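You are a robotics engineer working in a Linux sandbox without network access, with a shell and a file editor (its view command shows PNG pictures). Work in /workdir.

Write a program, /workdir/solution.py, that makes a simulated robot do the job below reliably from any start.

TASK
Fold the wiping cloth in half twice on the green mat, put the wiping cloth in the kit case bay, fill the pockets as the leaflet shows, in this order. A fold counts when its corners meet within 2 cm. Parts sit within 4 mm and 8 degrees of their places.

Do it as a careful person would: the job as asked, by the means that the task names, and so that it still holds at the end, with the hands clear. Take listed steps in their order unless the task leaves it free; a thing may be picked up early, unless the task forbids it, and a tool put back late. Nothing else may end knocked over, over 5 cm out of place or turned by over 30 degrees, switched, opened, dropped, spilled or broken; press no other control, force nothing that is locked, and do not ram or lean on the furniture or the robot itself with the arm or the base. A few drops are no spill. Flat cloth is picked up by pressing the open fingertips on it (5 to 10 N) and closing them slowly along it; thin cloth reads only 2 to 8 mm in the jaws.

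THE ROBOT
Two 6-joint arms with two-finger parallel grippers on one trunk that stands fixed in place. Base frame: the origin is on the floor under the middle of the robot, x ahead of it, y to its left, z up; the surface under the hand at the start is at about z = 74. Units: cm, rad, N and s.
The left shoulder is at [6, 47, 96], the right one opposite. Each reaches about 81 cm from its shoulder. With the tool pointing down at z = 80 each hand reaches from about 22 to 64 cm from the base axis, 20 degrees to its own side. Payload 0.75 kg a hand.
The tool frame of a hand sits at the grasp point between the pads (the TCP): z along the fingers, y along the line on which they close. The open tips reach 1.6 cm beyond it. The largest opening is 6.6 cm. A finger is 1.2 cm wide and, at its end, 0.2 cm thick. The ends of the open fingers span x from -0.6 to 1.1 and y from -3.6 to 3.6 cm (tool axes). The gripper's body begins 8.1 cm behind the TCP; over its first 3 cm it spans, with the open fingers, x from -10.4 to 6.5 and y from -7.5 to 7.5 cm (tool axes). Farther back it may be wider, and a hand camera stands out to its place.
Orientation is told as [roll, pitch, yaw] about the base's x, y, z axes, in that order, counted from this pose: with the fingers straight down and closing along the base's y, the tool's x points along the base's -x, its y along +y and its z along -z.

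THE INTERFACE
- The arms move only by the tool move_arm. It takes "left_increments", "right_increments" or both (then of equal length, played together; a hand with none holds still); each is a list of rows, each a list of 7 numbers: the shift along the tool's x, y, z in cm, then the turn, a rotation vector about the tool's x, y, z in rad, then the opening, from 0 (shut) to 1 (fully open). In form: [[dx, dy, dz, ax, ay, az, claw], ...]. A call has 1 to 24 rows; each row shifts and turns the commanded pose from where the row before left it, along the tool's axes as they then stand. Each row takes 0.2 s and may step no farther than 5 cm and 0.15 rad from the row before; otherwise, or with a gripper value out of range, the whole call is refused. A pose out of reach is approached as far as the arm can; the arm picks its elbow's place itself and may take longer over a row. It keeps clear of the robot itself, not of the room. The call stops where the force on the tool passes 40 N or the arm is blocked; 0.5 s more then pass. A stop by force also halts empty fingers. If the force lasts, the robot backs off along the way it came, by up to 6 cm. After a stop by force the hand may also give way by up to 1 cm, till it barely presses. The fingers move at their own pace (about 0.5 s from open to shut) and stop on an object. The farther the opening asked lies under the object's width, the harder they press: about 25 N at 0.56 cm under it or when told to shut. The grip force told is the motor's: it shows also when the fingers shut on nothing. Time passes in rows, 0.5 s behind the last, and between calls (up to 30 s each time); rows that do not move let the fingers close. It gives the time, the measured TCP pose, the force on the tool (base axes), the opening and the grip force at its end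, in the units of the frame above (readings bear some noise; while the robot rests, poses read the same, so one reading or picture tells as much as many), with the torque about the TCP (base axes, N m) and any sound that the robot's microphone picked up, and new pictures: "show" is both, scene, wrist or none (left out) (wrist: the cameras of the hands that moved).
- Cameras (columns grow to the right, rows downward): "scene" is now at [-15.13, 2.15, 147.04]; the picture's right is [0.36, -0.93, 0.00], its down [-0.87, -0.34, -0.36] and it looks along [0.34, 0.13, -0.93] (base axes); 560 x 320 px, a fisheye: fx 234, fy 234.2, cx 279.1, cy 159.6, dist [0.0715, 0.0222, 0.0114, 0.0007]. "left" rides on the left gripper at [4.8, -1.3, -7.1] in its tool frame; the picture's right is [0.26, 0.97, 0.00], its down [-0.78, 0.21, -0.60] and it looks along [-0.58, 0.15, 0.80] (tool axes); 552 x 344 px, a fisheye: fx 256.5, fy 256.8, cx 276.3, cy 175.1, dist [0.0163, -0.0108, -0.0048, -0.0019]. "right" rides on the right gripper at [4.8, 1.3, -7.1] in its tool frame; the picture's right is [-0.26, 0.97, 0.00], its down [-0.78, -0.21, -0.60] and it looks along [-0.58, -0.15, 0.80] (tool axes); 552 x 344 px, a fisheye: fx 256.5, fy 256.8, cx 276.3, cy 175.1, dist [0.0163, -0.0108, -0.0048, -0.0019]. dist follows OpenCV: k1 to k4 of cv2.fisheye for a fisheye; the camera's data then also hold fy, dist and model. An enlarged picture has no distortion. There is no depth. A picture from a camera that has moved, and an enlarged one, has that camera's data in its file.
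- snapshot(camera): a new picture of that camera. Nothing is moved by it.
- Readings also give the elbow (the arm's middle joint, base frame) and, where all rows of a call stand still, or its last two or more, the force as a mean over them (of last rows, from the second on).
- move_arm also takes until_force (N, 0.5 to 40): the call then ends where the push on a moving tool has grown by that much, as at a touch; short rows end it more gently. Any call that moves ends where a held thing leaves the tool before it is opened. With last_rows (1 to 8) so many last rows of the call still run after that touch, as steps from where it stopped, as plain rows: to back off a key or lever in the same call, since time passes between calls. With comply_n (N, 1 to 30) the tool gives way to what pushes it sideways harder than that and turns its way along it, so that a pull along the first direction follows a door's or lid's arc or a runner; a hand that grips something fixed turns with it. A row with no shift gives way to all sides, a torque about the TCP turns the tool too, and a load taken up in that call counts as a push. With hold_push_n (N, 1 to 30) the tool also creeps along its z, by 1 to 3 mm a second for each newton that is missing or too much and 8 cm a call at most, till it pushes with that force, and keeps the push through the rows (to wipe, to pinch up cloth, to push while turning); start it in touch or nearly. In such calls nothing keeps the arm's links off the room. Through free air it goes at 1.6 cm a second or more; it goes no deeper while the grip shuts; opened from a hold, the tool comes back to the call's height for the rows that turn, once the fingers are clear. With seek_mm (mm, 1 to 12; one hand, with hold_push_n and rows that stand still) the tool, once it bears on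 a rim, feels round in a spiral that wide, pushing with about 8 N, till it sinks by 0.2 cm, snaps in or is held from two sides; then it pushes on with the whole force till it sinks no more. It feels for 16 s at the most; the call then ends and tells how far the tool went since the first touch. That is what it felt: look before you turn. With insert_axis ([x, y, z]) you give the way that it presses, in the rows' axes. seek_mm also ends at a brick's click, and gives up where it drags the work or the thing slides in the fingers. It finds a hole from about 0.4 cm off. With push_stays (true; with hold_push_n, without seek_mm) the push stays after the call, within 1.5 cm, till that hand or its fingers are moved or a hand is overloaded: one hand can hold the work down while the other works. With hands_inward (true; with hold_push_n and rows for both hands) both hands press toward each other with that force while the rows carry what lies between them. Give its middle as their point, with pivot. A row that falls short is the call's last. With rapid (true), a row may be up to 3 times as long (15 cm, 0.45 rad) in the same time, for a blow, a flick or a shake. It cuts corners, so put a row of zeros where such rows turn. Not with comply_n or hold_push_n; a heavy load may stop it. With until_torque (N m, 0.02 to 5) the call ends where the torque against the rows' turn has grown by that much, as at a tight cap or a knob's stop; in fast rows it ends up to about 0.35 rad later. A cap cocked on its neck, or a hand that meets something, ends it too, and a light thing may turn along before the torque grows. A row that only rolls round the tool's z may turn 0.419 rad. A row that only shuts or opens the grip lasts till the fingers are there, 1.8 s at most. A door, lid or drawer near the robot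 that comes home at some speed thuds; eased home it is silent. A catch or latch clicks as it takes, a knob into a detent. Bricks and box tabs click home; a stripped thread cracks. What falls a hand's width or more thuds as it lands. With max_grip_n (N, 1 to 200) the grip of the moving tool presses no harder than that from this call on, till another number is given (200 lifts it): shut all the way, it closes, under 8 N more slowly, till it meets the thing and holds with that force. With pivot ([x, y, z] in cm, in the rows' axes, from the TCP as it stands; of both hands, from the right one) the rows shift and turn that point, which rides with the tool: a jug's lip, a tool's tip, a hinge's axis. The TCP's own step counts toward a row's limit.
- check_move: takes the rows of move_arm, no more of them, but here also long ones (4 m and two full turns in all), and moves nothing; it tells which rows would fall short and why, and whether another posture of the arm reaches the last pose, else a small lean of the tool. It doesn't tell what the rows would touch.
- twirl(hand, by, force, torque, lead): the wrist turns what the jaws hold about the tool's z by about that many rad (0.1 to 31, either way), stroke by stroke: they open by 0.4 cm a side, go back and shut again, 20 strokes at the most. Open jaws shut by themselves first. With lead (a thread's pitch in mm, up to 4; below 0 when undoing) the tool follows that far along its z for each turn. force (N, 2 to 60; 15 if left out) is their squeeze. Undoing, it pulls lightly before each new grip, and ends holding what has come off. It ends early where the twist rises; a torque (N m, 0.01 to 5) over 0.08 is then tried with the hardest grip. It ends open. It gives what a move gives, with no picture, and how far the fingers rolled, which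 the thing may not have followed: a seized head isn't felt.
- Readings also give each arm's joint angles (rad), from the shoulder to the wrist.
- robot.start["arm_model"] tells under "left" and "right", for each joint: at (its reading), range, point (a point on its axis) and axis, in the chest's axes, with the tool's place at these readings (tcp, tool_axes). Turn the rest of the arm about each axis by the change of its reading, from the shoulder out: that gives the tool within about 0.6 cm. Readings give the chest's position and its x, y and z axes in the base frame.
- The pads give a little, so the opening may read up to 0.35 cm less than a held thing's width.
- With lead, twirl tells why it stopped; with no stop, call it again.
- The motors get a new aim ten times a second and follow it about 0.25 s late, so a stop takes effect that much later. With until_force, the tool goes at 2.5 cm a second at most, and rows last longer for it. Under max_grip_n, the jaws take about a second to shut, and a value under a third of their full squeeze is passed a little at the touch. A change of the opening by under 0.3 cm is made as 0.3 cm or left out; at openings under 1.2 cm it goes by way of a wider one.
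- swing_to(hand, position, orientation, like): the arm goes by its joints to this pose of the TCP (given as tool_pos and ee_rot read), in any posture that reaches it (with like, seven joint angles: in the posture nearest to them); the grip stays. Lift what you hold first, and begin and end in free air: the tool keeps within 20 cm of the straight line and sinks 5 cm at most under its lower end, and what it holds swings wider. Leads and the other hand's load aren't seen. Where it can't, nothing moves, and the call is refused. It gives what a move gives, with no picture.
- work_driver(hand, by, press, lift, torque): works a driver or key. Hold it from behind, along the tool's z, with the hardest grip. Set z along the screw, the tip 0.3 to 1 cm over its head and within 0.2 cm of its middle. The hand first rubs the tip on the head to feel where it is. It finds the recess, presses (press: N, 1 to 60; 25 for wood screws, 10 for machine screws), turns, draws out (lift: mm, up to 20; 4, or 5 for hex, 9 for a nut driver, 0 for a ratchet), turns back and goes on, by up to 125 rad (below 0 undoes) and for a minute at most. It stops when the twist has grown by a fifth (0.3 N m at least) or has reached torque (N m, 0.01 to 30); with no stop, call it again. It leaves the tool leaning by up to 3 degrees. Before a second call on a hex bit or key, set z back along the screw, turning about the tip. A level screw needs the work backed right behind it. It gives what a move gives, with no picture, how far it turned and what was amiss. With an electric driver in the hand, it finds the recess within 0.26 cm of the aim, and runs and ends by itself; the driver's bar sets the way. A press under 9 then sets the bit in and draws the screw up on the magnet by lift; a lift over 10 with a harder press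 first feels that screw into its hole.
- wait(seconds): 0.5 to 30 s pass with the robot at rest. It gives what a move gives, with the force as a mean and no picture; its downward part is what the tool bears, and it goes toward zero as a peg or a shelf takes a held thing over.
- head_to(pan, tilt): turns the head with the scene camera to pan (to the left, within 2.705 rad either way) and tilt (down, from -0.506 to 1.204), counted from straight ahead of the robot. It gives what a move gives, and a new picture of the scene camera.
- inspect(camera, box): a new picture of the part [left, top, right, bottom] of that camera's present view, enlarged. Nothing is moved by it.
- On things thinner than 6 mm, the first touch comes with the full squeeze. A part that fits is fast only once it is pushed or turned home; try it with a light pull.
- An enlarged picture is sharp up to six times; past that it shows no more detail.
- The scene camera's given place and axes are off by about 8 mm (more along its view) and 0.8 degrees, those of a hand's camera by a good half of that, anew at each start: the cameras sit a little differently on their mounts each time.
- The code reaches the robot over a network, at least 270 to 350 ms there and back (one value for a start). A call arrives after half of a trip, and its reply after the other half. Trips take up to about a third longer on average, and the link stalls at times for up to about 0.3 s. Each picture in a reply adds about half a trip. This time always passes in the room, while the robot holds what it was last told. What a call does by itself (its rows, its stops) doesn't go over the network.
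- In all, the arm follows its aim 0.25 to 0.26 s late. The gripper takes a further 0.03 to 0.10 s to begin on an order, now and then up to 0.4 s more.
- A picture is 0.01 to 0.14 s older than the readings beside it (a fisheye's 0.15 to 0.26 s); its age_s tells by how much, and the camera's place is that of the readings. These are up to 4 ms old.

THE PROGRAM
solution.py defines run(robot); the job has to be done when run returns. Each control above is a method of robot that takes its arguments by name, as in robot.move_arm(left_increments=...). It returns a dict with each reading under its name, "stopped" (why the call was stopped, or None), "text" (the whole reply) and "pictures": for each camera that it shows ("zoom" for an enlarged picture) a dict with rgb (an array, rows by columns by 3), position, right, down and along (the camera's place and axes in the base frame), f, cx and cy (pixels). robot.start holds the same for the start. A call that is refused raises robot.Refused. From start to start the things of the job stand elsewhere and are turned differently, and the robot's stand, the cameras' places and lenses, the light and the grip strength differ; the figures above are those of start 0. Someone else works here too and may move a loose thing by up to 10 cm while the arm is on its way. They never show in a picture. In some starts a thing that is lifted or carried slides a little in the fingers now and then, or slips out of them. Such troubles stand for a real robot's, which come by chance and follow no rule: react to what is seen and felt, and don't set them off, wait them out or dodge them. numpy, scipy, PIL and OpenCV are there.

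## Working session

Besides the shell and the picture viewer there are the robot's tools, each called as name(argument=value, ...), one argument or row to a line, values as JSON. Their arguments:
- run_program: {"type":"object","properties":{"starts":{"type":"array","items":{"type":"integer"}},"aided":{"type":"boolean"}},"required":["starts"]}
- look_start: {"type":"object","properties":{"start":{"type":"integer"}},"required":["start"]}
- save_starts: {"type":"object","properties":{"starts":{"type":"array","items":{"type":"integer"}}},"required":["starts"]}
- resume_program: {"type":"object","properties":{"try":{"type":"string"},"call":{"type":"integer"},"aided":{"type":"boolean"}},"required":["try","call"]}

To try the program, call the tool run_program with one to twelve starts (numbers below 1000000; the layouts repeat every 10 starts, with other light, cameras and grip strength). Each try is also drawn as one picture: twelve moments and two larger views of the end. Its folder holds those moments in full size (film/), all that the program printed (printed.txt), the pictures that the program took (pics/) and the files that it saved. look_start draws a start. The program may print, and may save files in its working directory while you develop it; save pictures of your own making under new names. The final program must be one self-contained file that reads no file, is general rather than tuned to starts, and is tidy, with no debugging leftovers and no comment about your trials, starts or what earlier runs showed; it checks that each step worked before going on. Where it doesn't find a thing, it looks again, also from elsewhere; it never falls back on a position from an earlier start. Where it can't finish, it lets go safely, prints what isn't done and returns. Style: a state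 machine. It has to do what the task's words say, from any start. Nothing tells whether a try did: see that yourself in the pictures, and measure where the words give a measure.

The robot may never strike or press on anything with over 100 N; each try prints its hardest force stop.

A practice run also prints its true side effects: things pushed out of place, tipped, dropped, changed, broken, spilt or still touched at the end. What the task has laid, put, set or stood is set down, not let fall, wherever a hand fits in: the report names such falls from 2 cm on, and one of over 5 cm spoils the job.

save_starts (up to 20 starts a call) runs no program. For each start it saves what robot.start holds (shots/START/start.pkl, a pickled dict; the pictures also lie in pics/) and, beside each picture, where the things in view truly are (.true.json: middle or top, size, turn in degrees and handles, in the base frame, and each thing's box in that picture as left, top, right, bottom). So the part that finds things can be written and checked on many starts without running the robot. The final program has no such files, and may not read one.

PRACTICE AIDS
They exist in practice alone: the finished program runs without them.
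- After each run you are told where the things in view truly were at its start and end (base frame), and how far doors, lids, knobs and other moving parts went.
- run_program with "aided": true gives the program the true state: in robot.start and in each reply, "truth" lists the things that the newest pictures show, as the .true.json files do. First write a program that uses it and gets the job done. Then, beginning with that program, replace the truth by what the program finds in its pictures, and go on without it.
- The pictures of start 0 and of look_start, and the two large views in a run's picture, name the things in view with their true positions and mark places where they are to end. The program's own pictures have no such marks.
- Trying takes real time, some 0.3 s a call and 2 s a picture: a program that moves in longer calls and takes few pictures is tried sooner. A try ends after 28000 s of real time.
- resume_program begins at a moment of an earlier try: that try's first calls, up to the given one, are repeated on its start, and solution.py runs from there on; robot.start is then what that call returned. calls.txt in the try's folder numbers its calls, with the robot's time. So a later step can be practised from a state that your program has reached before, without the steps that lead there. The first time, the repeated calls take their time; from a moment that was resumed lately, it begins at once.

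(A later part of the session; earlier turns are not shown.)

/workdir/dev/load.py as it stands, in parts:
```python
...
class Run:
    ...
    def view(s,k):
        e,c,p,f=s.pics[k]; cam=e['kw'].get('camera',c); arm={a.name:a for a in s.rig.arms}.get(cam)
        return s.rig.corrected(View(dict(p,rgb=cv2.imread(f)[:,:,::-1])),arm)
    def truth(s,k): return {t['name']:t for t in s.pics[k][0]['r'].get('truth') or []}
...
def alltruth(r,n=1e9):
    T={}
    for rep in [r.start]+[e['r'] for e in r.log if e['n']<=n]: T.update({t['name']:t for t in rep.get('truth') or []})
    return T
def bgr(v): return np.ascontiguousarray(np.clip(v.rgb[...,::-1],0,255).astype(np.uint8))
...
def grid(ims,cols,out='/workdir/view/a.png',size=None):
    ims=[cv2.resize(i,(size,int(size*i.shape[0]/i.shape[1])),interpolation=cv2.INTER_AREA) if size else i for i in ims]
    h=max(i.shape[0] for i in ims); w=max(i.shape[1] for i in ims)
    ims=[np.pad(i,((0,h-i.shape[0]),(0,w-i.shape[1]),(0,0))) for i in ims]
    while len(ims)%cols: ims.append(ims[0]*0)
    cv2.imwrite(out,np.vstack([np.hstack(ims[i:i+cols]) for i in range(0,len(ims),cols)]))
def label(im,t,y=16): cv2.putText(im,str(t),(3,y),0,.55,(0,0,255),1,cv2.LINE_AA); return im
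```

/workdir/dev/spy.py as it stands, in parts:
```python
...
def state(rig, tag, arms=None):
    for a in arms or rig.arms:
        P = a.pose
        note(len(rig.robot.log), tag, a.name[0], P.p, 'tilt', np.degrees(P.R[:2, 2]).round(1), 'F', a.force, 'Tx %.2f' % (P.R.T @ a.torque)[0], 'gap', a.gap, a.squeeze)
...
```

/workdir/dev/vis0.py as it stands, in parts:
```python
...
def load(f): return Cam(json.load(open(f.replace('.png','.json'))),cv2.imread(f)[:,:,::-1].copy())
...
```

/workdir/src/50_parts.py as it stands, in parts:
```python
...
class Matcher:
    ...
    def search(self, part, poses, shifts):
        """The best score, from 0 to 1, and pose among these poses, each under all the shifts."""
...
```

```bash
cd /workdir; grep -h "pocket[0-9]" runs/048_start302/log.txt | cut -c1-150; echo; grep -h "pocket[4-7]" runs/048_start301/log.txt | cut -c1-150 | head -20; echo; grep -h "down " runs/048_start300/log.txt | cut -c1-150
```

```text
## 61 pocket0 0.92 [ 0.29  0.01 -0.08] miss [-0.01  0.99  5.8 ]
## 64 pocket0 1.0 [ 0.05  0.02 -0.03] miss [-0.03  0.58  2.23]
## 68 pocket0 0.96 [ 0.    0.02 -0.02] miss [ 0.01 -0.06  0.71]
## 117 pocket1 0.86 [-0.38 -0.05 -0.11] miss [-0.08 -0.01  4.23]
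## 120 pocket1 0.98 [-0.01  0.01  0.05] miss [-0.23  0.61  2.11]
## 124 pocket1 0.98 [-0.    0.03  0.01] miss [ 0.62 -0.07  1.67]
## 176 pocket2 0.92 [-0.12 -0.32 -0.07] miss [0.15 1.65 5.3 ]
## 179 pocket2 0.88 [-0.02  0.    0.04] miss [-0.29  0.44  2.11]
## 183 pocket2 0.81 [0.   0.01 0.01] miss [-0.15 -0.08  0.17]
## 234 pocket3 0.88 [-0.28 -0.39 -0.26] miss [ 0.34  0.83 11.4 ]
## 237 pocket3 0.9 [0.   0.   0.21] miss [-0.02  0.5   2.  ]
## 241 pocket3 0.77 [0.   0.   0.07] miss [-0.12 -0.04  0.19]
## 292 pocket4 0.95 [ 0.44  0.02 -0.02] miss [0.08 0.52 4.85]
## 295 pocket4 0.87 [ 0.15 -0.1  -0.24] miss [-0.15  0.61  2.86]
## 299 pocket4 0.92 [ 0.08 -0.1  -0.22] miss [-0.08  0.18  0.73]
## 311 pocket4 0.08 [-0.2   0.15  0.54] miss [0.15 0.44 2.16]
## 340 pocket4 1.0 [-0.35 -0.96 -0.11] miss [0.11 1.74 5.3 ]
## 343 pocket4 0.91 [ 0.14 -0.06 -0.2 ] miss [-0.46  0.41  1.93]
## 347 pocket4 0.96 [ 0.03 -0.04 -0.16] miss [0.27 0.08 1.59]
## 402 pocket5 1.0 [-0.5   0.   -0.05] miss [-0.26  0.04  9.88]
## 405 pocket5 0.82 [ 0.08  0.02 -0.09] miss [0.13 0.67 2.32]
## 409 pocket5 0.86 [-0.04  0.08  0.22] miss [-0.19 -0.2   0.3 ]
## 458 pocket6 1.0 [-0.52 -0.08 -0.39] miss [-0.25  0.21 11.64]
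## 461 pocket6 0.81 [ 0.11 -0.03 -0.13] miss [-0.02  0.6   2.51]
## 465 pocket6 0.81 [ 0.    0.   -0.02] miss [-0.04  0.04  0.78]
## 515 pocket7 1.0 [-0.15  0.07 -0.04] miss [-0.89 -0.18  8.57]
## 518 pocket7 0.82 [ 0.13 -0.13 -0.5 ] miss [0.1  0.94 2.88]
## 522 pocket7 0.94 [0.08 0.   0.01] miss [-0.27 -0.02  0.58]
## 532 pocket7 0.43 [-0.54  0.04  0.01] miss [0.44 0.53 2.36]
## 536 pocket7 0.88 [ 0.03  0.12 -0.11] miss [ 0.05 -0.19  1.01]
## 548 pocket7 0.27 [-0.46  0.34 -0.25] miss [0.66 0.36 2.87]
## 579 pocket7 1.0 [-0.53  0.18  0.76] miss [-0.45 -0.16  7.88]
## 582 pocket7 0.76 [-0.02  0.04  0.16] miss [0.34 0.58 2.47]
## 586 pocket7 0.94 [ 0.09 -0.    0.01] miss [-0.2   0.03  0.54]

## 289 pocket4 0.97 [ 0.71 -0.12 -0.27] miss [-0.99  1.23  5.47]
## 292 pocket4 0.87 [ 0.05 -0.08 -0.17] miss [0.22 0.55 2.81]
## 296 pocket4 0.98 [0.   0.01 0.09] miss [-0.18 -0.05  0.36]
## 349 pocket5 1.0 [-0.33  0.09 -0.26] miss [ 0.85  0.82 10.  ]
## 352 pocket5 0.91 [0.02 0.03 0.13] miss [0.21 0.61 2.36]
## 356 pocket5 0.86 [0.   0.06 0.03] miss [-0.08 -0.13  0.58]
## 406 pocket6 1.0 [-0.45  0.02 -0.47] miss [ 0.5   0.89 12.07]
## 409 pocket6 0.83 [0.02 0.   0.01] miss [-0.08  0.45  2.35]
## 413 pocket6 0.77 [-0.   -0.05 -0.06] miss [0.04 0.06 0.7 ]
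## 424 pocket6 0.2 [0.28 0.25 0.41] miss [-0.35  0.6   2.37]
## 453 pocket6 0.21 [ 0.38 -0.09  0.57] miss [-0.21  0.67 11.35]
## 485 pocket6 0.29 [0.43 0.11 0.75] miss [ 0.22  0.51 12.1 ]
## 517 pocket6 0.26 [ 0.47  0.07 -0.67] miss [-0.23  0.61 12.93]
## 547 pocket6 0.24 [ 0.   -0.08 -0.23] miss [ 0.52  0.81 12.44]
## 577 pocket6 0.24 [ 0.16 -0.31 -0.93] miss [ 0.14  1.29 12.07]
## 607 pocket6 0.21 [-0.   -0.02 -0.18] miss [ 0.48  0.81 11.12]
## 637 pocket6 0.29 [ 0.04 -0.11 -0.14] miss [ 0.16  0.74 11.51]
## 689 pocket7 0.24 [0.21 0.1  0.01] miss [-0.11  0.78  3.89]
## 719 pocket7 0.21 [ 0.1   0.04 -0.2 ] miss [0.07 0.62 4.44]
## 749 pocket7 0.22 [ 0.04  0.02 -0.16] miss [-0.12  0.73  4.37]

   down [ 0.27 -0.26  0.37] [-0.38 -0.49 -0.13]
   down [-0.15 -0.04  0.29] [ 0.07 -0.21  0.25]
   down [-0.21  0.02  0.37] [ 0.14  0.25 -0.1 ]
   down [ 0.15 -0.19  0.37] [-0.42 -0.12 -0.05]
   down [0.02 0.04 0.23] [ 0.21 -0.38  0.06]
   down [-0.07 -0.21  0.1 ] [-0.4   0.06 -0.03]
   down [ 0.04 -0.23  0.26] [-0.16 -0.34  0.03]
   down [-0.02 -0.02  0.14] [ 0.11  0.12 -0.04]
   down [-0.01  0.08  0.13] [ 0.14  0.05 -0.19]
   down [-0.    0.09  0.11] [0.19 0.   0.06]
   down [0.07 0.2  0.15] [ 0.53 -0.11  0.21]
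   down [0.07 0.15 0.16] [ 0.37 -0.1  -0.12]
   down [0.12 0.29 0.25] [ 0.59 -0.16  0.04]
   down [0.21 0.28 0.17] [ 0.44 -0.33  0.08]
   down [0.13 0.3  0.14] [ 0.57 -0.45  0.19]
   down [-0.09 -0.31  0.39] [-0.55  0.19 -0.22]
   down [-0.2  -4.22  6.8 ] [ 1.11  1.32 -0.36]
TROUBLE recover the eye loupe does not come down on the mat
   down [-0.63 -3.14  5.07] [ 0.87  0.44 -0.24]
TROUBLE recover the eye loupe does not come down on the mat
   down [-1.01 -2.54  2.77] [ 0.57  0.18 -0.68]
TROUBLE recover the eye loupe does not come down on the mat
   down [-0.65 -3.35  2.35] [-1.3   1.33 -0.7 ]
TROUBLE recover the eye loupe does not come down on the mat
   down [-0.75 -2.05  1.62] [ 0.06  0.04 -0.16]
TROUBLE recover the eye loupe does not come down on the mat
   down [-0.59 -1.47  2.26] [ 0.94 -0.65 -0.22]
TROUBLE recover the eye loupe does not come down on the mat
   down [4.42 9.2  5.42] [-0.24 -1.35  0.24]
TROUBLE stage_part the dust cap pot does not come down on the mat
   down [4.35 9.23 5.32] [-0.01 -1.31 -0.1 ]
TROUBLE recover the dust cap pot does not come down on the mat
   down [4.35 9.22 5.22] [ 0.04 -1.29  0.01]
TROUBLE recover the dust cap pot does not come down on the mat
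   down [4.32 9.24 5.13] [ 0.23 -1.28  0.02]
TROUBLE recover the dust cap pot does not come down on the mat
   down [-0.25 -1.86  4.17] [ 2.11 -1.27 -0.07]
TROUBLE recover the eye loupe does not come down on the mat
   down [-0.59 -1.58  3.93] [ 1.78 -1.33 -0.01]
TROUBLE recover the eye loupe does not come down on the mat
   down [-0.9  -1.75  2.37] [ 1.07 -0.81 -0.29]
TROUBLE recover the eye loupe does not come down on the mat
   down [-0.45 -3.47  5.87] [ 0.25 -0.46 -0.33]
TROUBLE recover the eye loupe does not come down on the mat
   down [-0.72 -2.49  4.23] [ 0.59 -1.01 -0.66]
TROUBLE recover the eye loupe does not come down on the mat
   down [-0.93 -2.26  2.33] [ 0.48 -0.6  -0.36]
TROUBLE recover the eye loupe does not come down on the mat
```

```bash
cd /workdir; cat dev/load.py dev/pic.py; ls dev | tr '\n' ' '; ls runs/048_start301 | head; ls runs/048_start301/pics | wc -l
```

```text
import pickle,json,glob,os,sys,cv2,numpy as np
G={}; exec(''.join(open(f).read() for f in sorted(glob.glob('/workdir/src/[1-8]*.py'))),G); globals().update(G)
np.set_printoptions(precision=2,suppress=True,linewidth=220)
class Run:
    def __init__(s,name):
        s.d='/workdir/runs/'+name+'/'; s.start=pickle.load(open(s.d+'start.pkl','rb')); s.log=pickle.load(open(s.d+'log.pkl','rb'))
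        s.rig=Rig(s); s.mat,s.rig.scene_error,E=pickle.load(open(s.d+'cal.pkl','rb'))
        for a,(e,r) in zip(s.rig.arms,E): a.error,a.rise=e,r
        files=sorted(f for f in glob.glob(s.d+'pics/*.png') if not os.path.basename(f).startswith('000')); s.pics=[]
        for e in s.log:
            for c,p in e['pics'].items():
                if files: s.pics.append((e,c,p,files.pop(0)))
    def view(s,k):
        e,c,p,f=s.pics[k]; cam=e['kw'].get('camera',c); arm={a.name:a for a in s.rig.arms}.get(cam)
        return s.rig.corrected(View(dict(p,rgb=cv2.imread(f)[:,:,::-1])),arm)
    def truth(s,k): return {t['name']:t for t in s.pics[k][0]['r'].get('truth') or []}
    def zooms(s): return [k for k,p in enumerate(s.pics) if p[1]=='zoom']
import re
NAMES=['air duster can','swab tube','solvent bottle','grease stick','wipes box','ferrule cleaner','eye loupe','dust cap pot']
def tagged(r,tag,off=0):
    T={m[1]:int(m[0]) for m in re.findall(r'## (\d+) (\S+)',open(r.d+'log.txt').read())}
    ks=[k for k,p in enumerate(r.pics) if p[0]['n']==T.get(tag)]
    return ks[0]+off if ks else None
def runs(g): return [Run(os.path.basename(d)) for d in sorted(glob.glob('/workdir/runs/'+g)) if os.path.exists(d+'/log.pkl')]
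def alltruth(r,n=1e9):
    T={}
    for rep in [r.start]+[e['r'] for e in r.log if e['n']<=n]: T.update({t['name']:t for t in rep.get('truth') or []})
    return T
def bgr(v): return np.ascontiguousarray(np.clip(v.rgb[...,::-1],0,255).astype(np.uint8))
def dots(im,px,col=(0,0,255),r=1):
    for p in np.asarray(px).reshape(-1,2):
        if abs(p).max()<3000: cv2.circle(im,(int(round(p[0]*8)),int(round(p[1]*8))),int(r*8),col,-1,cv2.LINE_AA,3)
    return im
def grid(ims,cols,out='/workdir/view/a.png',size=None):
    ims=[cv2.resize(i,(size,int(size*i.shape[0]/i.shape[1])),interpolation=cv2.INTER_AREA) if size else i for i in ims]
    h=max(i.shape[0] for i in ims); w=max(i.shape[1] for i in ims)
    ims=[np.pad(i,((0,h-i.shape[0]),(0,w-i.shape[1]),(0,0))) for i in ims]
    while len(ims)%cols: ims.append(ims[0]*0)
    cv2.imwrite(out,np.vstack([np.hstack(ims[i:i+cols]) for i in range(0,len(ims),cols)]))
def label(im,t,y=16): cv2.putText(im,str(t),(3,y),0,.55,(0,0,255),1,cv2.LINE_AA); return im
"pic.py out cols size RUNGLOB tag...: montage of the zooms logged under these tags"
import sys,glob,re
exec(open('/workdir/dev/load.py').read()); sys.path.insert(0,'/workdir/dev'); from mont import mont
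F=[]
for g in sys.argv[4].split(','):
  for d in sorted(glob.glob('/workdir/runs/'+g)):
    r=Run(os.path.basename(d)); T={m[1]:int(m[0]) for m in re.findall(r'## (\d+) (\w+)',open(d+'/log.txt').read())}
    for t in sys.argv[5:]:
        t,_,o=t.partition('@'); ks=[k for k,p in enumerate(r.pics) if p[0]['n']==T.get(t)]
        if ks: F.append(r.pics[ks[0]+int(o or 0)][3])
mont(F,sys.argv[1],int(sys.argv[2]),int(sys.argv[3]))
a1.py a2.py a3.py a4.py an6.py base.py build.sh c1.py cal.pkl common.py dry.py e1.py e10.py e11.py e12.py e13.py e14.py e15.py e16.py e17.py e18.py e19.py e2.py e20.py e3.py e4.py e5.py e6.py e7.py e8.py e9.py f1.py g1.py gf.py held_t.py ins.py ins2.py ins3.py k.py kin.py kp.py load.py m.sh mont.py mouth.py mouth2.py mv.py off.py old_cloth_031.py old_cloth_032.py old_cloth_033.py old_cloth_034.py old_cloth_035.py old_cloth_037.py old_cloth_039.py old_cloth_041.py old_cloth_043.py overview.py p0.py p1.py p2.py pic.py picall.py plan_t.py prim.py prim2.py prim3.py prim4.py prim5.py prim6.py prim7.py prim8.py prof.py res.py s.sh sh.py sh1.py sh2.py sh3.py spy.py src_045 src_046 st.py sum.py sum.sh t_cal.py tip.py tr2.py vis0.py xlib.py cal.pkl
calls.txt
film
film.png
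log.pkl
log.txt
pics
printed.txt
solution.py
start.pkl
536
```

```bash
cd /workdir; awk '/## 406 pocket6/,/## 453 pocket6/' runs/048_start301/log.txt | cut -c1-150 | head -50; echo; awk '/## 292 pocket4/,/## 311 pocket4/' runs/048_start302/log.txt | cut -c1-150; cat dev/picall.py
```

```text
## 406 pocket6 1.0 [-0.45  0.02 -0.47] miss [ 0.5   0.89 12.07]
## 409 held6
   held [0.83 0.74 0.74] [0.2  0.17 4.51] [ 0.02  0.01 -0.02] [ 0.05  0.02 -1.79]
## 409 pocket6 0.83 [0.02 0.   0.01] miss [-0.08  0.45  2.35]
   centre 0.9 [ 0.09  0.01 -0.  ] 0.98
   centre 0.6 [ 0.08  0.   -0.  ] 0.6
## 413 held6
   held [0.9  0.84] [0.2  0.19 4.47] [ 0.    0.02 -0.04] [-0.15 -0.18  3.07]
## 413 pocket6 0.77 [-0.   -0.05 -0.06] miss [0.04 0.06 0.7 ]
   centre 0.45 [ 0.01  0.06 -0.  ] 0.49
   centre 0.35 [ 0.05  0.08 -0.  ] 0.45
   centre 0.25 [ 0.02  0.07 -0.  ] 0.16
   centre 0.15 [ 0.    0.07 -0.  ] 0.12
   centre -0.8 [ 0.04  0.02 -0.  ] -0.74
   push 5 {} [ 0.09 -0.03 -0.  ] -1.72 [-2.9  2.2 12. ]
   push 5 {} [ 0.05 -0.04 -0.  ] -1.7 [2.1 2.1 5. ]
## 421 held6
   held [1.02 1.02] [-0.13 -0.1   4.57] [-0.33 -0.29  0.1 ] [ 3.09 -2.92 -0.25]
   in [ 0.23 -0.44 -0.  ] -1.8
## 424 held6
   held [0.93 0.94] [0.16 0.11 4.54] [ 0.29  0.22 -0.03] [-2.5   2.87  1.14]
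## 424 pocket6 0.2 [0.28 0.25 0.41] miss [-0.35  0.6   2.37]
TROUBLE seat_part the pocket of the eye loupe is not in view
## 427 held6
   held [0.96 0.96] [0.17 0.16 4.51] [ 0.01  0.05 -0.03] [-0.4  -0.01 -1.61]
   down [-0.13  0.19  0.44] [ 0.24 -0.11  0.15]
STATE choose_part 437 eye loupe
   found dust cap pot standing 0.62 [63.11 27.66 74.  ]
   found eye loupe standing 0.71 [33.88 -0.1  74.  ]
STATE seat_part 440 eye loupe
## 443 sight6 0.84 0.7 [0.05 0.09 0.23]
## 445 sight6 0.74 0.61 [-0.04 -0.    0.11]
   gap 2.74 2.9 [ 0.16 -0.09  0.21]
## 451 held6
   held [1.02 1.02] [-0.14  0.13  4.36] [ 0.04  0.13 -0.13] [ 0.46 -1.76 -2.35]
## 453 pocket6 0.21 [ 0.38 -0.09  0.57] miss [-0.21  0.67 11.35]

## 292 pocket4 0.95 [ 0.44  0.02 -0.02] miss [0.08 0.52 4.85]
## 295 held4
   held [0.98 1.  ] [ 0.79 -0.    5.28] [ 0.02 -0.04 -0.  ] [0.42 0.44 0.2 ]
## 295 pocket4 0.87 [ 0.15 -0.1  -0.24] miss [-0.15  0.61  2.86]
   centre 0.9 [ 0.04  0.15 -0.  ] 0.96
   centre 0.6 [ 0.03  0.08 -0.  ] 0.5
## 299 held4
   held [0.99 1.01] [0.78 0.02 5.28] [-0.01  0.02 -0.01] [-0.36 -0.32 -0.66]
## 299 pocket4 0.92 [ 0.08 -0.1  -0.22] miss [-0.08  0.18  0.73]
   centre 0.45 [-0.09  0.   -0.  ] 0.43
   centre 0.35 [-0.06  0.01 -0.  ] 0.44
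   centre 0.25 [-0.05  0.01 -0.  ] 0.44
   centre 0.15 [ 0.1 -0.  -0. ] 0.46
   centre -0.8 [ 0.67  0.16 -0.  ] 0.4
   push 3 {} [ 0.4   0.04 -0.  ] 0.4 [0.5 1.  6. ]
   push 6 {'seek_mm': 4} [ 0.19 -0.9  -0.  ] 0.38 [8.1 2.3 8.9]
   push 5 {} [ 0.09 -0.89 -0.  ] 0.37 [4.7 0.5 5.9]
## 308 held4
   held [1.04 1.04] [0.74 0.03 5.26] [-0.04  0.01 -0.02] [ 0.   -1.41  0.36]
   in [ 0.12 -0.88 -0.  ] 0.4
## 311 held4
   held [0.95 0.96] [ 0.73 -0.    5.27] [-0.01 -0.03  0.02] [ 0.19 -0.25 -0.24]
## 311 pocket4 0.08 [-0.2   0.15  0.54] miss [0.15 0.44 2.16]
"picall.py out cols size RUNGLOB regex max: montage of the zooms logged under all tags that match"
import sys,glob,re
exec(open('/workdir/dev/load.py').read()); sys.path.insert(0,'/workdir/dev'); from mont import mont
F=[]
for g in sys.argv[4].split(','):
  for d in sorted(glob.glob('/workdir/runs/'+g)):
    r=Run(os.path.basename(d)); N=[int(m[0]) for m in re.findall(r'## (\d+) (\w+)',open(d+'/log.txt').read()) if re.fullmatch(sys.argv[5],m[1])]
    for n in N[:int(sys.argv[6])]:
        F+=[p[3] for p in r.pics if p[0]['n']==n][:1]
mont(F,sys.argv[1],int(sys.argv[2]),int(sys.argv[3]))
```

```bash
cd /workdir; cat > dev/ins4.py <<'E'
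import sys,glob,re,numpy as np
for f in sorted(glob.glob('/workdir/runs/%s/log.txt'%sys.argv[1])):
    out=[]; cur=None
    for l in open(f):
        m=re.match(r'## (\d+) pocket(\d) (\S+)',l)
        if m: k=m[2]; ag=float(m[3])
        if l.startswith('   centre -0.8'): cur='%s:%s'%(k,l.split()[-1]); 
        if l.startswith('   push') and cur:
            h=re.search(r'\] (\S+) \[',l)[1]
            if 'seek' in l: cur+=' S'+h
            elif l.startswith('   push 3'): cur+=' p'+h
        if l.startswith('   in ') and cur: out.append(cur+' ='+l.split()[-1]); cur=None
        if l.startswith('TROUBLE seat') : out.append('T')
    print(f.split('/')[-2][4:],' | '.join(out))
E
python3 dev/ins4.py '048_*'; python3 dev/picall.py view/a.png 3 560 048_start301 'pocket[67]' 6
```

```text
start300 0:-0.76 =-2.24 | 1:-0.04 p-0.11 S-2.55 =-2.29 | 2:-0.02 p0.02 S-2.35 =-2.3 | 3:0.03 p0.03 S-2.35 =-2.33 | 4:-0.24 p-0.23 S-1.24 =-1.07 | T | 4:-0.7 =-3.51 | T | T | T | T | T | T | T | T | T | T | T | T | T | T | T | T
start301 0:-0.03 p-0.44 S-2.33 =-2.33 | 1:-0.02 p-0.02 S-2.39 =-2.43 | 2:-0.07 p-0.06 S-2.46 =-2.39 | 3:-0.08 p-0.36 S-2.34 =-2.32 | 4:-0.4 p-1.55 =-2.25 | 5:-0.67 =-1.95 | 6:-0.74 =-1.8 | T | T | T | T | T | T | T | T | T | T | T | T | T | T | T | T
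start302 0:-0.64 =-2.05 | 1:0.23 p-0.79 =-1.89 | 2:0.09 p0.08 S-2.29 =-2.3 | 3:0.14 p0.13 S-2.3 =-2.2 | 4:0.4 p0.4 S0.38 =0.4 | T | 4:0.32 p0.29 S-2.02 =-1.99 | 5:0.15 p-1.49 =-1.96 | 6:-0.53 S-1.87 =-1.89 | 7:-0.4 p-1.47 =-1.61 | 7:-0.39 p-0.77 =-1.48 | T | 7:-0.86 =-2.17
start303 0:0.08 p0.09 S-2.33 =-2.29 | 1:-0.1 p-0.8 =-2.42 | 2:-0.63 =-2.4 | 3:-0.07 p-0.05 S-2.4 =-2.35 | 4:-0.82 =-2.13 | 5:-0.83 =-1.71 | 5:-0.08 p-0.92 =-1.67 | T | 5:-0.64 =-1.69 | T | 5:-0.51 S-1.98 =-1.56 | T | 6:-0.72 =-2.31 | 7:-0.82 =-1.79 | T | T | T | T | T | T | T | T
start304 0:-0.74 =-2.38 | 1:-0.79 =-2.48 | 2:-0.71 =-2.35 | 3:-0.74 =-2.32 | 4:-0.43 p-0.41 S-1.29 =-1.3 | 4:-0.67 =1.08 | T | T | T | T | T | T | T | T | T | T | T | T | T | T | T | T
start305 0:-0.63 =-2.38 | 1:-0.88 =-2.37 | 2:-0.7 =-2.33 | 3:-0.8 =-2.44 | 4:0.32 p0.32 S-1.85 =-1.8 | 5:-0.68 =-2.17 | 6:-0.1 p-0.07 S-2.26 =-2.34 | 7:-1.37 =-0.83 | 7:-0.57 S-0.61 =0.87 | T | 7:-0.43 p-0.55 S-1.37 =0.37 | T | 7:-0.4 p-0.42 S-1.66 =-0.08 | T | T | T | T | T | T
start307 0:-0.59 S-2.36 =-2.36 | 1:-0.02 p0.02 S-2.4 =-2.37 | 2:-0.67 =-2.36 | 3:-0.07 p-0.03 S-2.43 =-2.43 | 4:0.12 p0.12 S-2.19 =-2.23 | 5:0.38 p0.29 S-1.98 =-1.89 | 6:-0.65 =-1.87 | 7:-0.71 =-1.46 | 7:-0.55 S-0.54 =0.06 | 7:0.72 p0.81 S-1.54 =-1.53 | T | 7:-0.74 =-1.69 | 7:-0.76 =-1.59 | T | T | 7:-0.55 S-1.56 =-1.62 | T | 7:-0.76 =-1.41 | T | 7:-0.46 S-1.46 =-1.5 | T | T | 7:-0.83 =-2.45
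start309 0:-0.56 S-2.33 =-2.32 | 1:0.04 p0.01 S-0.07 =0.01 | 1:0.06 p0.05 S-2.15 =-2.2 | 2:-0.01 p-0.01 S-2.39 =-2.4 | 3:0.0 p-0.01 S-2.33 =-2.29 | 4:0.25 p0.24 S-0.02 =-0.98 | T | 4:0.18 p0.19 S-2.04 =-2.02 | 5:-0.69 =-2.18 | 6:-0.51 S-1.87 =-2.18 | 7:-0.67 =-1.72 | 7:0.56 p0.42 S-1.67 =-1.71 | T | T | T | T | T | T | T | T
start336 0:-0.67 =-2.08 | 1:-0.02 p-0.02 S-2.39 =-2.41 | 2:-0.04 p-0.01 S-2.32 =-2.28 | 3:0.0 p0.03 S-2.35 =-2.29 | 4:-0.68 =-2.08 | T | 6:-0.72 =-2.33 | 7:-0.73 =-1.74 | T | T | T | T | T | T | T | T
start338 0:-0.3 p-1.89 =-2.35 | 2:-0.45 S-2.51 =-2.47 | 3:0.02 p0.01 S-2.36 =-2.35 | 4:0.14 p0.14 S-2.15 =-2.19 | 5:-0.78 =-2.16 | 6:-1.1 =-2.05 | 7:0.31 p0.24 S-2.02 =-1.89
start341 0:-0.52 S-2.3 =-2.3 | 1:-0.13 p-0.53 S-2.38 =-2.33 | T | 3:-0.45 p-1.55 =-2.34 | 4:-0.38 p-1.1 =-2.07 | 2:-0.62 =-2.35 | 5:-0.57 S-2.19 =-2.11 | 6:-0.75 =-1.94 | 7:-0.57 S-1.66 =-1.54 | T | 7:-0.72 =-1.7 | 7:-0.42 p-0.38 S-0.42 =0.08 | T | 7:-0.72 =-1.45 | T | 7:-0.93 =-1.65 | T | 7:-0.75 =-1.49 | T | 7:-0.83 =-1.65 | T | 7:-0.75 =-1.62 | T | 7:-0.71 =-1.6 | T
start343 0:0.0 p0.03 S-1.81 =-1.85 | 1:-0.07 p-0.01 S-2.45 =-2.46 | 2:-0.07 p-0.07 S-2.45 =-2.39 | T | 4:0.2 p0.24 S-2.01 =-2.07 | 5:-0.52 S-2.3 =-2.25 | 6:-0.65 =-1.94 | T | 7:0.19 p0.27 S-2.07 =-2.07
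```

View /workdir/view/a.png

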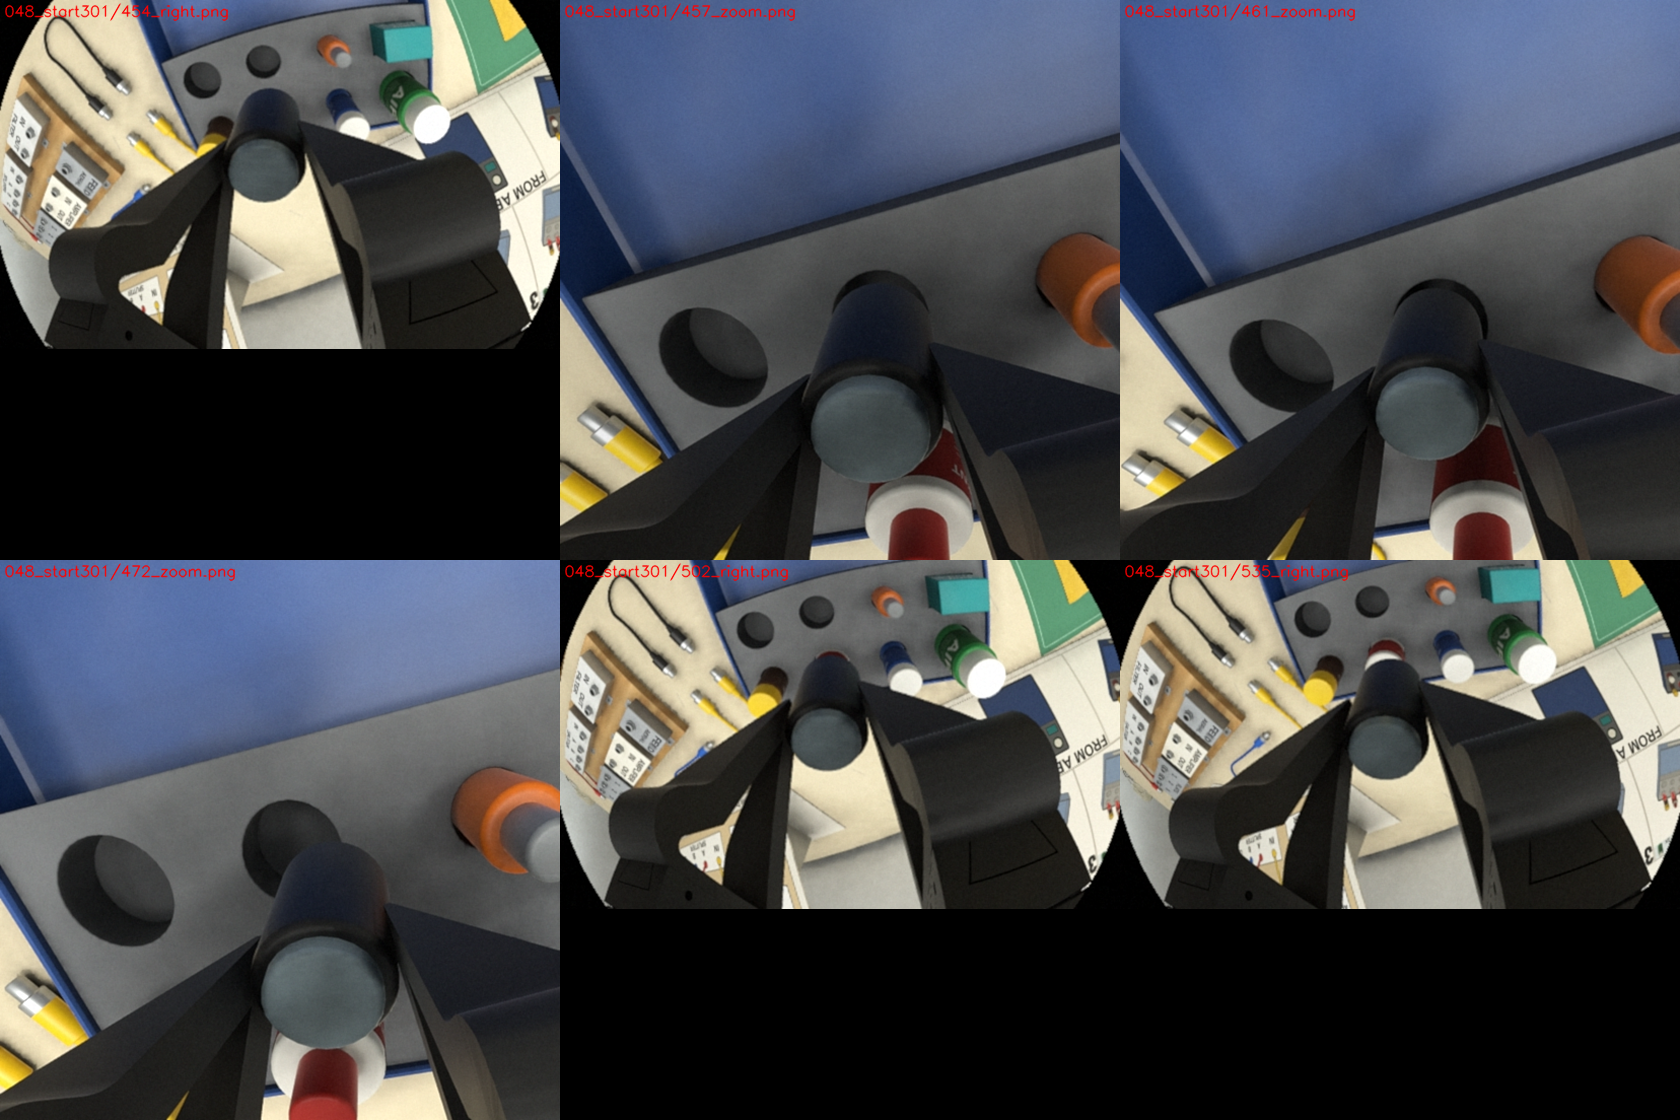

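```bash
cd /workdir; python3 dev/ins4.py '045_*' | cut -c1-260; cat > /tmp/w.py <<'E'
import pickle,glob,collections,numpy as np
for d in sorted(glob.glob('/workdir/runs/048_*'))[:12:3]+sorted(glob.glob('/workdir/runs/047_*'))[:12:5]:
    L=pickle.load(open(d+'/log.pkl','rb')); W=collections.Counter(); N=collections.Counter()
    for e in L: W[e['name']]+=e['wall']; N[e['name']]+=1
    print(d[-12:],open(d+'/log.txt').read().split()[-1][:6],round(sum(W.values())),{k:(N[k],round(v)) for k,v in W.items()}, sum(len(e['pics']) for e in L))
E
python3 /tmp/w.py; python3 - <<'E'
exec(open('/workdir/dev/load.py').read())
r=Run('048_start302'); print(alltruth(r)['kit case']); print(alltruth(r)['eye loupe']); print(alltruth(r)['kit case bay']); print([ (e['name'],list(e['pics']),e['kw'].get('show')) for e in r.log[60:66]])
E
```

```text
start200 
start203 
start206 
start211 
start214 
start217 
start222 
start225 
start228 
start239 
048_start300 3152.2 3079 {'move_arm': (649, 2513), 'head_to': (46, 177), 'inspect': (190, 330), 'snapshot': (30, 60)} 266
048_start303 2880.5 2796 {'move_arm': (603, 2236), 'head_to': (51, 170), 'inspect': (194, 336), 'snapshot': (29, 55)} 274
048_start307 2878.6 2815 {'move_arm': (613, 2407), 'head_to': (17, 56), 'inspect': (169, 300), 'snapshot': (27, 51)} 213
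048_start338 1588.3 1516 {'move_arm': (320, 1162), 'head_to': (38, 127), 'inspect': (115, 191), 'snapshot': (19, 36)} 172
047_start125 1185.7 1181 {'move_arm': (122, 1021), 'head_to': (4, 16), 'inspect': (36, 104), 'snapshot': (13, 41)} 53
047_start175 1248.3 1244 {'move_arm': (131, 1080), 'head_to': (4, 15), 'inspect': (38, 110), 'snapshot': (13, 39)} 55
047_start220 1104.8 1101 {'move_arm': (121, 966), 'head_to': (4, 13), 'inspect': (36, 93), 'snapshot': (13, 29)} 53
{'name': 'kit case', 'centre': [51.5, -32.1, 76.0], 'size': [25.6, 32.4, 4.0], 'yaw': -90.0, 'tilt': 0, 'foot_top_z': [74.0, 78.0]}
{'name': 'eye loupe', 'centre': [58.5, -35.2, 77.7], 'size': [2.9, 2.9, 5.1], 'yaw': -150.0, 'tilt': 0, 'foot_top_z': [75.2, 80.3]}
{'name': 'kit case bay', 'top': [45.6, -32.2, 74.4], 'size': [24.4, 19.4], 'yaw': -90.0}
[('snapshot', ['right'], None), ('move_arm', [], None), ('move_arm', [], None), ('inspect', ['zoom'], None), ('move_arm', [], None), ('move_arm', [], None)]
```

```bash
cd /workdir; cat > /tmp/z.py <<'E'
import pickle,glob,re,numpy as np
np.set_printoptions(precision=2,suppress=True,linewidth=200)
PK=np.array([(-9.17,12.6),(-2.96,12.6),(3.06,12.6),(9.07,12.6),(-9.17,7.18),(-2.96,7.18),(3.06,7.18),(9.07,7.18)])
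for d in sorted(glob.glob('/workdir/runs/048_*')):
    S=pickle.load(open(d+'/state.pkl','rb')); out=[]; seen=set()
    for l in open(d+'/log.txt'):
        m=re.match(r'## (\d+) pocket(\d) (\S+)',l)
        if m: n,k=int(m[1]),int(m[2]); p,R=S[n]['case']; mz=(p+R@np.r_[PK[k],3.6])[2]-77.6; tl=np.degrees(np.arccos(R[2,2]))
        if l.startswith('   in ') and k not in seen:
            seen.add(k); h=float(l.split()[-1]); out.append('%d: m%+.2f f%+.2f t%.0f'%(k,mz,h+mz+2.4,tl))
    print(d[-3:],' | '.join(out))
E
python3 /tmp/z.py
```

```text
300 0: m+0.03 f+0.19 t1 | 1: m+0.06 f+0.17 t0 | 2: m+0.10 f+0.20 t1 | 3: m+0.04 f+0.11 t0 | 4: m+0.10 f+1.43 t1
301 0: m+0.09 f+0.16 t0 | 1: m+0.02 f-0.01 t0 | 2: m+0.13 f+0.14 t1 | 3: m+0.02 f+0.10 t1 | 4: m-0.13 f+0.02 t1 | 5: m-0.16 f+0.29 t2 | 6: m-0.47 f+0.13 t3
302 0: m-0.13 f+0.22 t1 | 1: m-0.07 f+0.44 t0 | 2: m-0.10 f+0.00 t0 | 3: m-0.09 f+0.11 t0 | 4: m-0.54 f+2.26 t1 | 5: m-0.25 f+0.19 t2 | 6: m-0.60 f-0.09 t3 | 7: m-0.82 f-0.03 t3
303 0: m+0.26 f+0.37 t0 | 1: m+0.25 f+0.23 t1 | 2: m+0.30 f+0.30 t1 | 3: m+0.37 f+0.42 t0 | 4: m-0.14 f+0.13 t1 | 5: m-0.20 f+0.49 t3 | 6: m+0.19 f+0.28 t2 | 7: m-0.37 f+0.24 t3
304 0: m+0.37 f+0.39 t0 | 1: m+0.32 f+0.24 t0 | 2: m+0.25 f+0.30 t0 | 3: m+0.16 f+0.24 t1 | 4: m+0.34 f+1.44 t0
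305 0: m+0.17 f+0.19 t1 | 1: m+0.01 f+0.04 t1 | 2: m+0.13 f+0.20 t1 | 3: m+0.15 f+0.11 t0 | 4: m-0.45 f+0.15 t1 | 5: m+0.03 f+0.26 t2 | 6: m+0.09 f+0.15 t1 | 7: m-0.74 f+0.83 t1
307 0: m+0.08 f+0.12 t0 | 1: m-0.01 f+0.02 t0 | 2: m+0.09 f+0.13 t2 | 3: m+0.08 f+0.05 t0 | 4: m-0.16 f+0.01 t1 | 5: m-0.37 f+0.14 t3 | 6: m-0.41 f+0.12 t2 | 7: m-0.81 f+0.13 t3
309 0: m+0.21 f+0.29 t0 | 1: m+0.23 f+2.64 t0 | 2: m+0.26 f+0.26 t0 | 3: m+0.23 f+0.34 t0 | 4: m-0.11 f+1.31 t1 | 5: m+0.09 f+0.31 t1 | 6: m-0.14 f+0.08 t2 | 7: m-0.32 f+0.36 t2
336 0: m-0.00 f+0.32 t1 | 1: m+0.01 f-0.00 t0 | 2: m+0.04 f+0.16 t1 | 3: m-0.05 f+0.06 t1 | 4: m-0.25 f+0.07 t1 | 6: m+0.01 f+0.08 t0 | 7: m-0.45 f+0.21 t2
338 0: m+0.19 f+0.24 t0 | 2: m+0.28 f+0.21 t3 | 3: m+0.18 f+0.23 t0 | 4: m-0.11 f+0.10 t1 | 5: m+0.05 f+0.29 t1 | 6: m-0.18 f+0.17 t2 | 7: m-0.32 f+0.19 t1
341 0: m+0.02 f+0.12 t0 | 1: m+0.00 f+0.07 t0 | 3: m-0.00 f+0.06 t0 | 4: m-0.26 f+0.07 t1 | 2: m+0.05 f+0.10 t1 | 5: m-0.17 f+0.12 t2 | 6: m-0.29 f+0.17 t2 | 7: m-0.62 f+0.24 t2
343 0: m+0.33 f+0.88 t0 | 1: m+0.31 f+0.25 t1 | 2: m+0.41 f+0.42 t1 | 4: m-0.12 f+0.21 t1 | 5: m+0.12 f+0.27 t1 | 6: m-0.09 f+0.37 t1 | 7: m+0.08 f+0.41 t1
```

```bash
cd /workdir; for s in 300 304 309; do echo == $s; awk '/## [0-9]+ pocket4/{c++} c>=1{print} /   in /&&c>=1{exit}' runs/048_start$s/log.txt | grep -v "held4" | cut -c1-130; done; python3 - <<'E'
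exec(open('/workdir/dev/load.py').read())
ims=[]
for s in (300,304,309):
    r=Run('048_start%d'%s); txt=open(r.d+'log.txt').read()
    N=[int(n) for n in re.findall(r'## (\d+) held4',txt)]; first=int(re.search(r'## (\d+) pocket4',txt)[1]); N=[n for n in N if n>first][:3]
    for n in N:
        k=[k for k,p in enumerate(r.pics) if p[0]['n']==n][0]; t=r.truth(k); ims.append(label(bgr(r.view(k)),'%d %d %s %s case %s'%(s,n,t['wipes box']['yaw'],t['wipes box']['tilt'],t['kit case']['yaw'])))
grid(ims,3,size=520)
E
```

```text
== 300
## 287 pocket4 1.0 [ 0.21  0.39 -0.13] miss [ 0.09  0.25 10.87]
   held [0.98 0.99] [0.18 0.22 5.29] [ 0.02  0.01 -0.  ] [-0.19  0.12 -0.04]
## 290 pocket4 0.89 [ 0.06 -0.02  0.18] miss [-0.14  0.71  1.93]
   centre 0.9 [-0.    0.01 -0.  ] 0.91
   centre 0.6 [ 0.01  0.   -0.  ] 0.59
   held [0.93 0.93] [0.15 0.29 5.25] [-0.03  0.08 -0.04] [-1.   -1.23 -1.16]
## 294 pocket4 0.88 [-0.04  0.02 -0.01] miss [0.04 0.04 0.64]
   centre 0.45 [ 0.04  0.03 -0.  ] 0.46
   centre -0.8 [ 0.36  0.   -0.  ] -0.24
   push 3 {} [ 0.08 -0.05 -0.  ] -0.23 [3.2 1.4 2.4]
   !! 298 move_arm stopped in row 4 (right hand): it sank and bears again, or is held from two sides; the commanded pose is now th
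   push 6 {'seek_mm': 4} [ 0.34  0.09 -0.  ] -1.24 [ 0.2 -0.1  3.5]
   push 5 {} [ 0.47  0.19 -0.  ] -1.25 [-0.6  0.2  5.6]
   held [0.67 0.95] [0.96 0.25 5.09] [ 0.81 -0.04 -0.17] [ 0.71 11.69  0.45]
   in [-0.34  0.22 -0.  ] -1.07
== 304
## 279 pocket4 0.96 [ 0.41 -0.17  0.02] miss [-0.15  1.15  5.23]
   held [0.96 0.96] [-0.2   0.16  4.39] [-0.    0.05  0.07] [-0.54  0.04 -1.22]
## 282 pocket4 0.88 [0.03 0.   0.07] miss [0.31 0.57 2.39]
   centre 0.9 [ 0.04  0.03 -0.  ] 0.96
   centre 0.6 [ 0.06 -0.   -0.  ] 0.69
   held [0.84 0.86 0.84] [-0.1   0.16  4.39] [ 0.1 -0.   0. ] [-0.04  0.81 -0.66]
## 286 pocket4 0.88 [ 0.01 -0.04 -0.05] miss [-0.1   0.02  0.74]
   centre 0.45 [-0.1  0.  -0. ] 0.45
   centre 0.35 [-0.17 -0.04 -0.  ] 0.24
   centre 0.25 [-0.16 -0.05 -0.  ] 0.22
   centre 0.15 [-0.11 -0.05 -0.  ] 0.14
   centre -0.8 [ 0.4  -0.02 -0.  ] -0.43
   push 3 {} [ 0.34 -0.03 -0.  ] -0.41 [-2.4 -0.3  3.6]
   !! 293 move_arm stopped in row 4 (right hand): it sank and bears again, or is held from two sides; the commanded pose is now th
   push 6 {'seek_mm': 4} [ 0.53  0.13 -0.  ] -1.29 [-0.9  0.   1. ]
   push 5 {} [ 0.59  0.12 -0.  ] -1.33 [-1.1 -0.8  4.6]
   held [0.92 0.92] [0.3  0.17 4.36] [ 0.41  0.01 -0.03] [-0.03  8.89  0.99]
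   in [ 0.19  0.08 -0.  ] -1.3
== 309
## 302 pocket4 0.98 [ 0.11  0.11 -0.23] miss [0.1  0.78 5.32]
   held [0.91 0.92] [0.62 0.1  4.96] [-0.16 -0.01  0.08] [ 0.23 -0.95  0.75]
## 305 pocket4 0.82 [ 0.05 -0.   -0.03] miss [0.32 0.7  2.57]
   centre 0.9 [ 0.02  0.05 -0.  ] 0.96
   centre 0.6 [ 0.02  0.   -0.  ] 0.61
   held [0.84 0.84 0.84] [0.83 0.25 4.81] [ 0.21  0.15 -0.16] [-1.8   0.69 -1.65]
## 309 pocket4 0.97 [ 0.07 -0.06 -0.13] miss [-0.35  0.15  0.86]
   centre 0.45 [-0.32 -0.04 -0.  ] 0.38
   centre 0.35 [-0.08  0.   -0.  ] 0.38
   centre 0.25 [ 0.12  0.03 -0.  ] 0.4
   centre 0.15 [ 0.17  0.05 -0.  ] 0.4
   centre -0.8 [ 0.58  0.22 -0.  ] 0.25
   push 3 {} [ 0.24  0.06 -0.  ] 0.24 [1.9 1.2 5.7]
   push 6 {'seek_mm': 4} [ 0.72  0.86 -0.  ] -0.02 [-7.2 -3.4  6. ]
   push 5 {} [ 0.73  0.89 -0.  ] -0.62 [-4.9 -2.6  6. ]
   push 5 {} [ 0.79  0.92 -0.  ] -0.76 [-3.7 -1.2  6.4]
   push 5 {} [ 0.85  1.   -0.  ] -0.87 [-2.1 -1.3  4.9]
   push 5 {} [ 0.88  1.01 -0.  ] -0.97 [-2.5 -0.9  6. ]
   held [0.98 0.99] [0.75 0.02 4.82] [-0.09 -0.22  0.01] [2.99 2.39 2.48]
   in [ 1.01  0.81 -0.  ] -0.98
```

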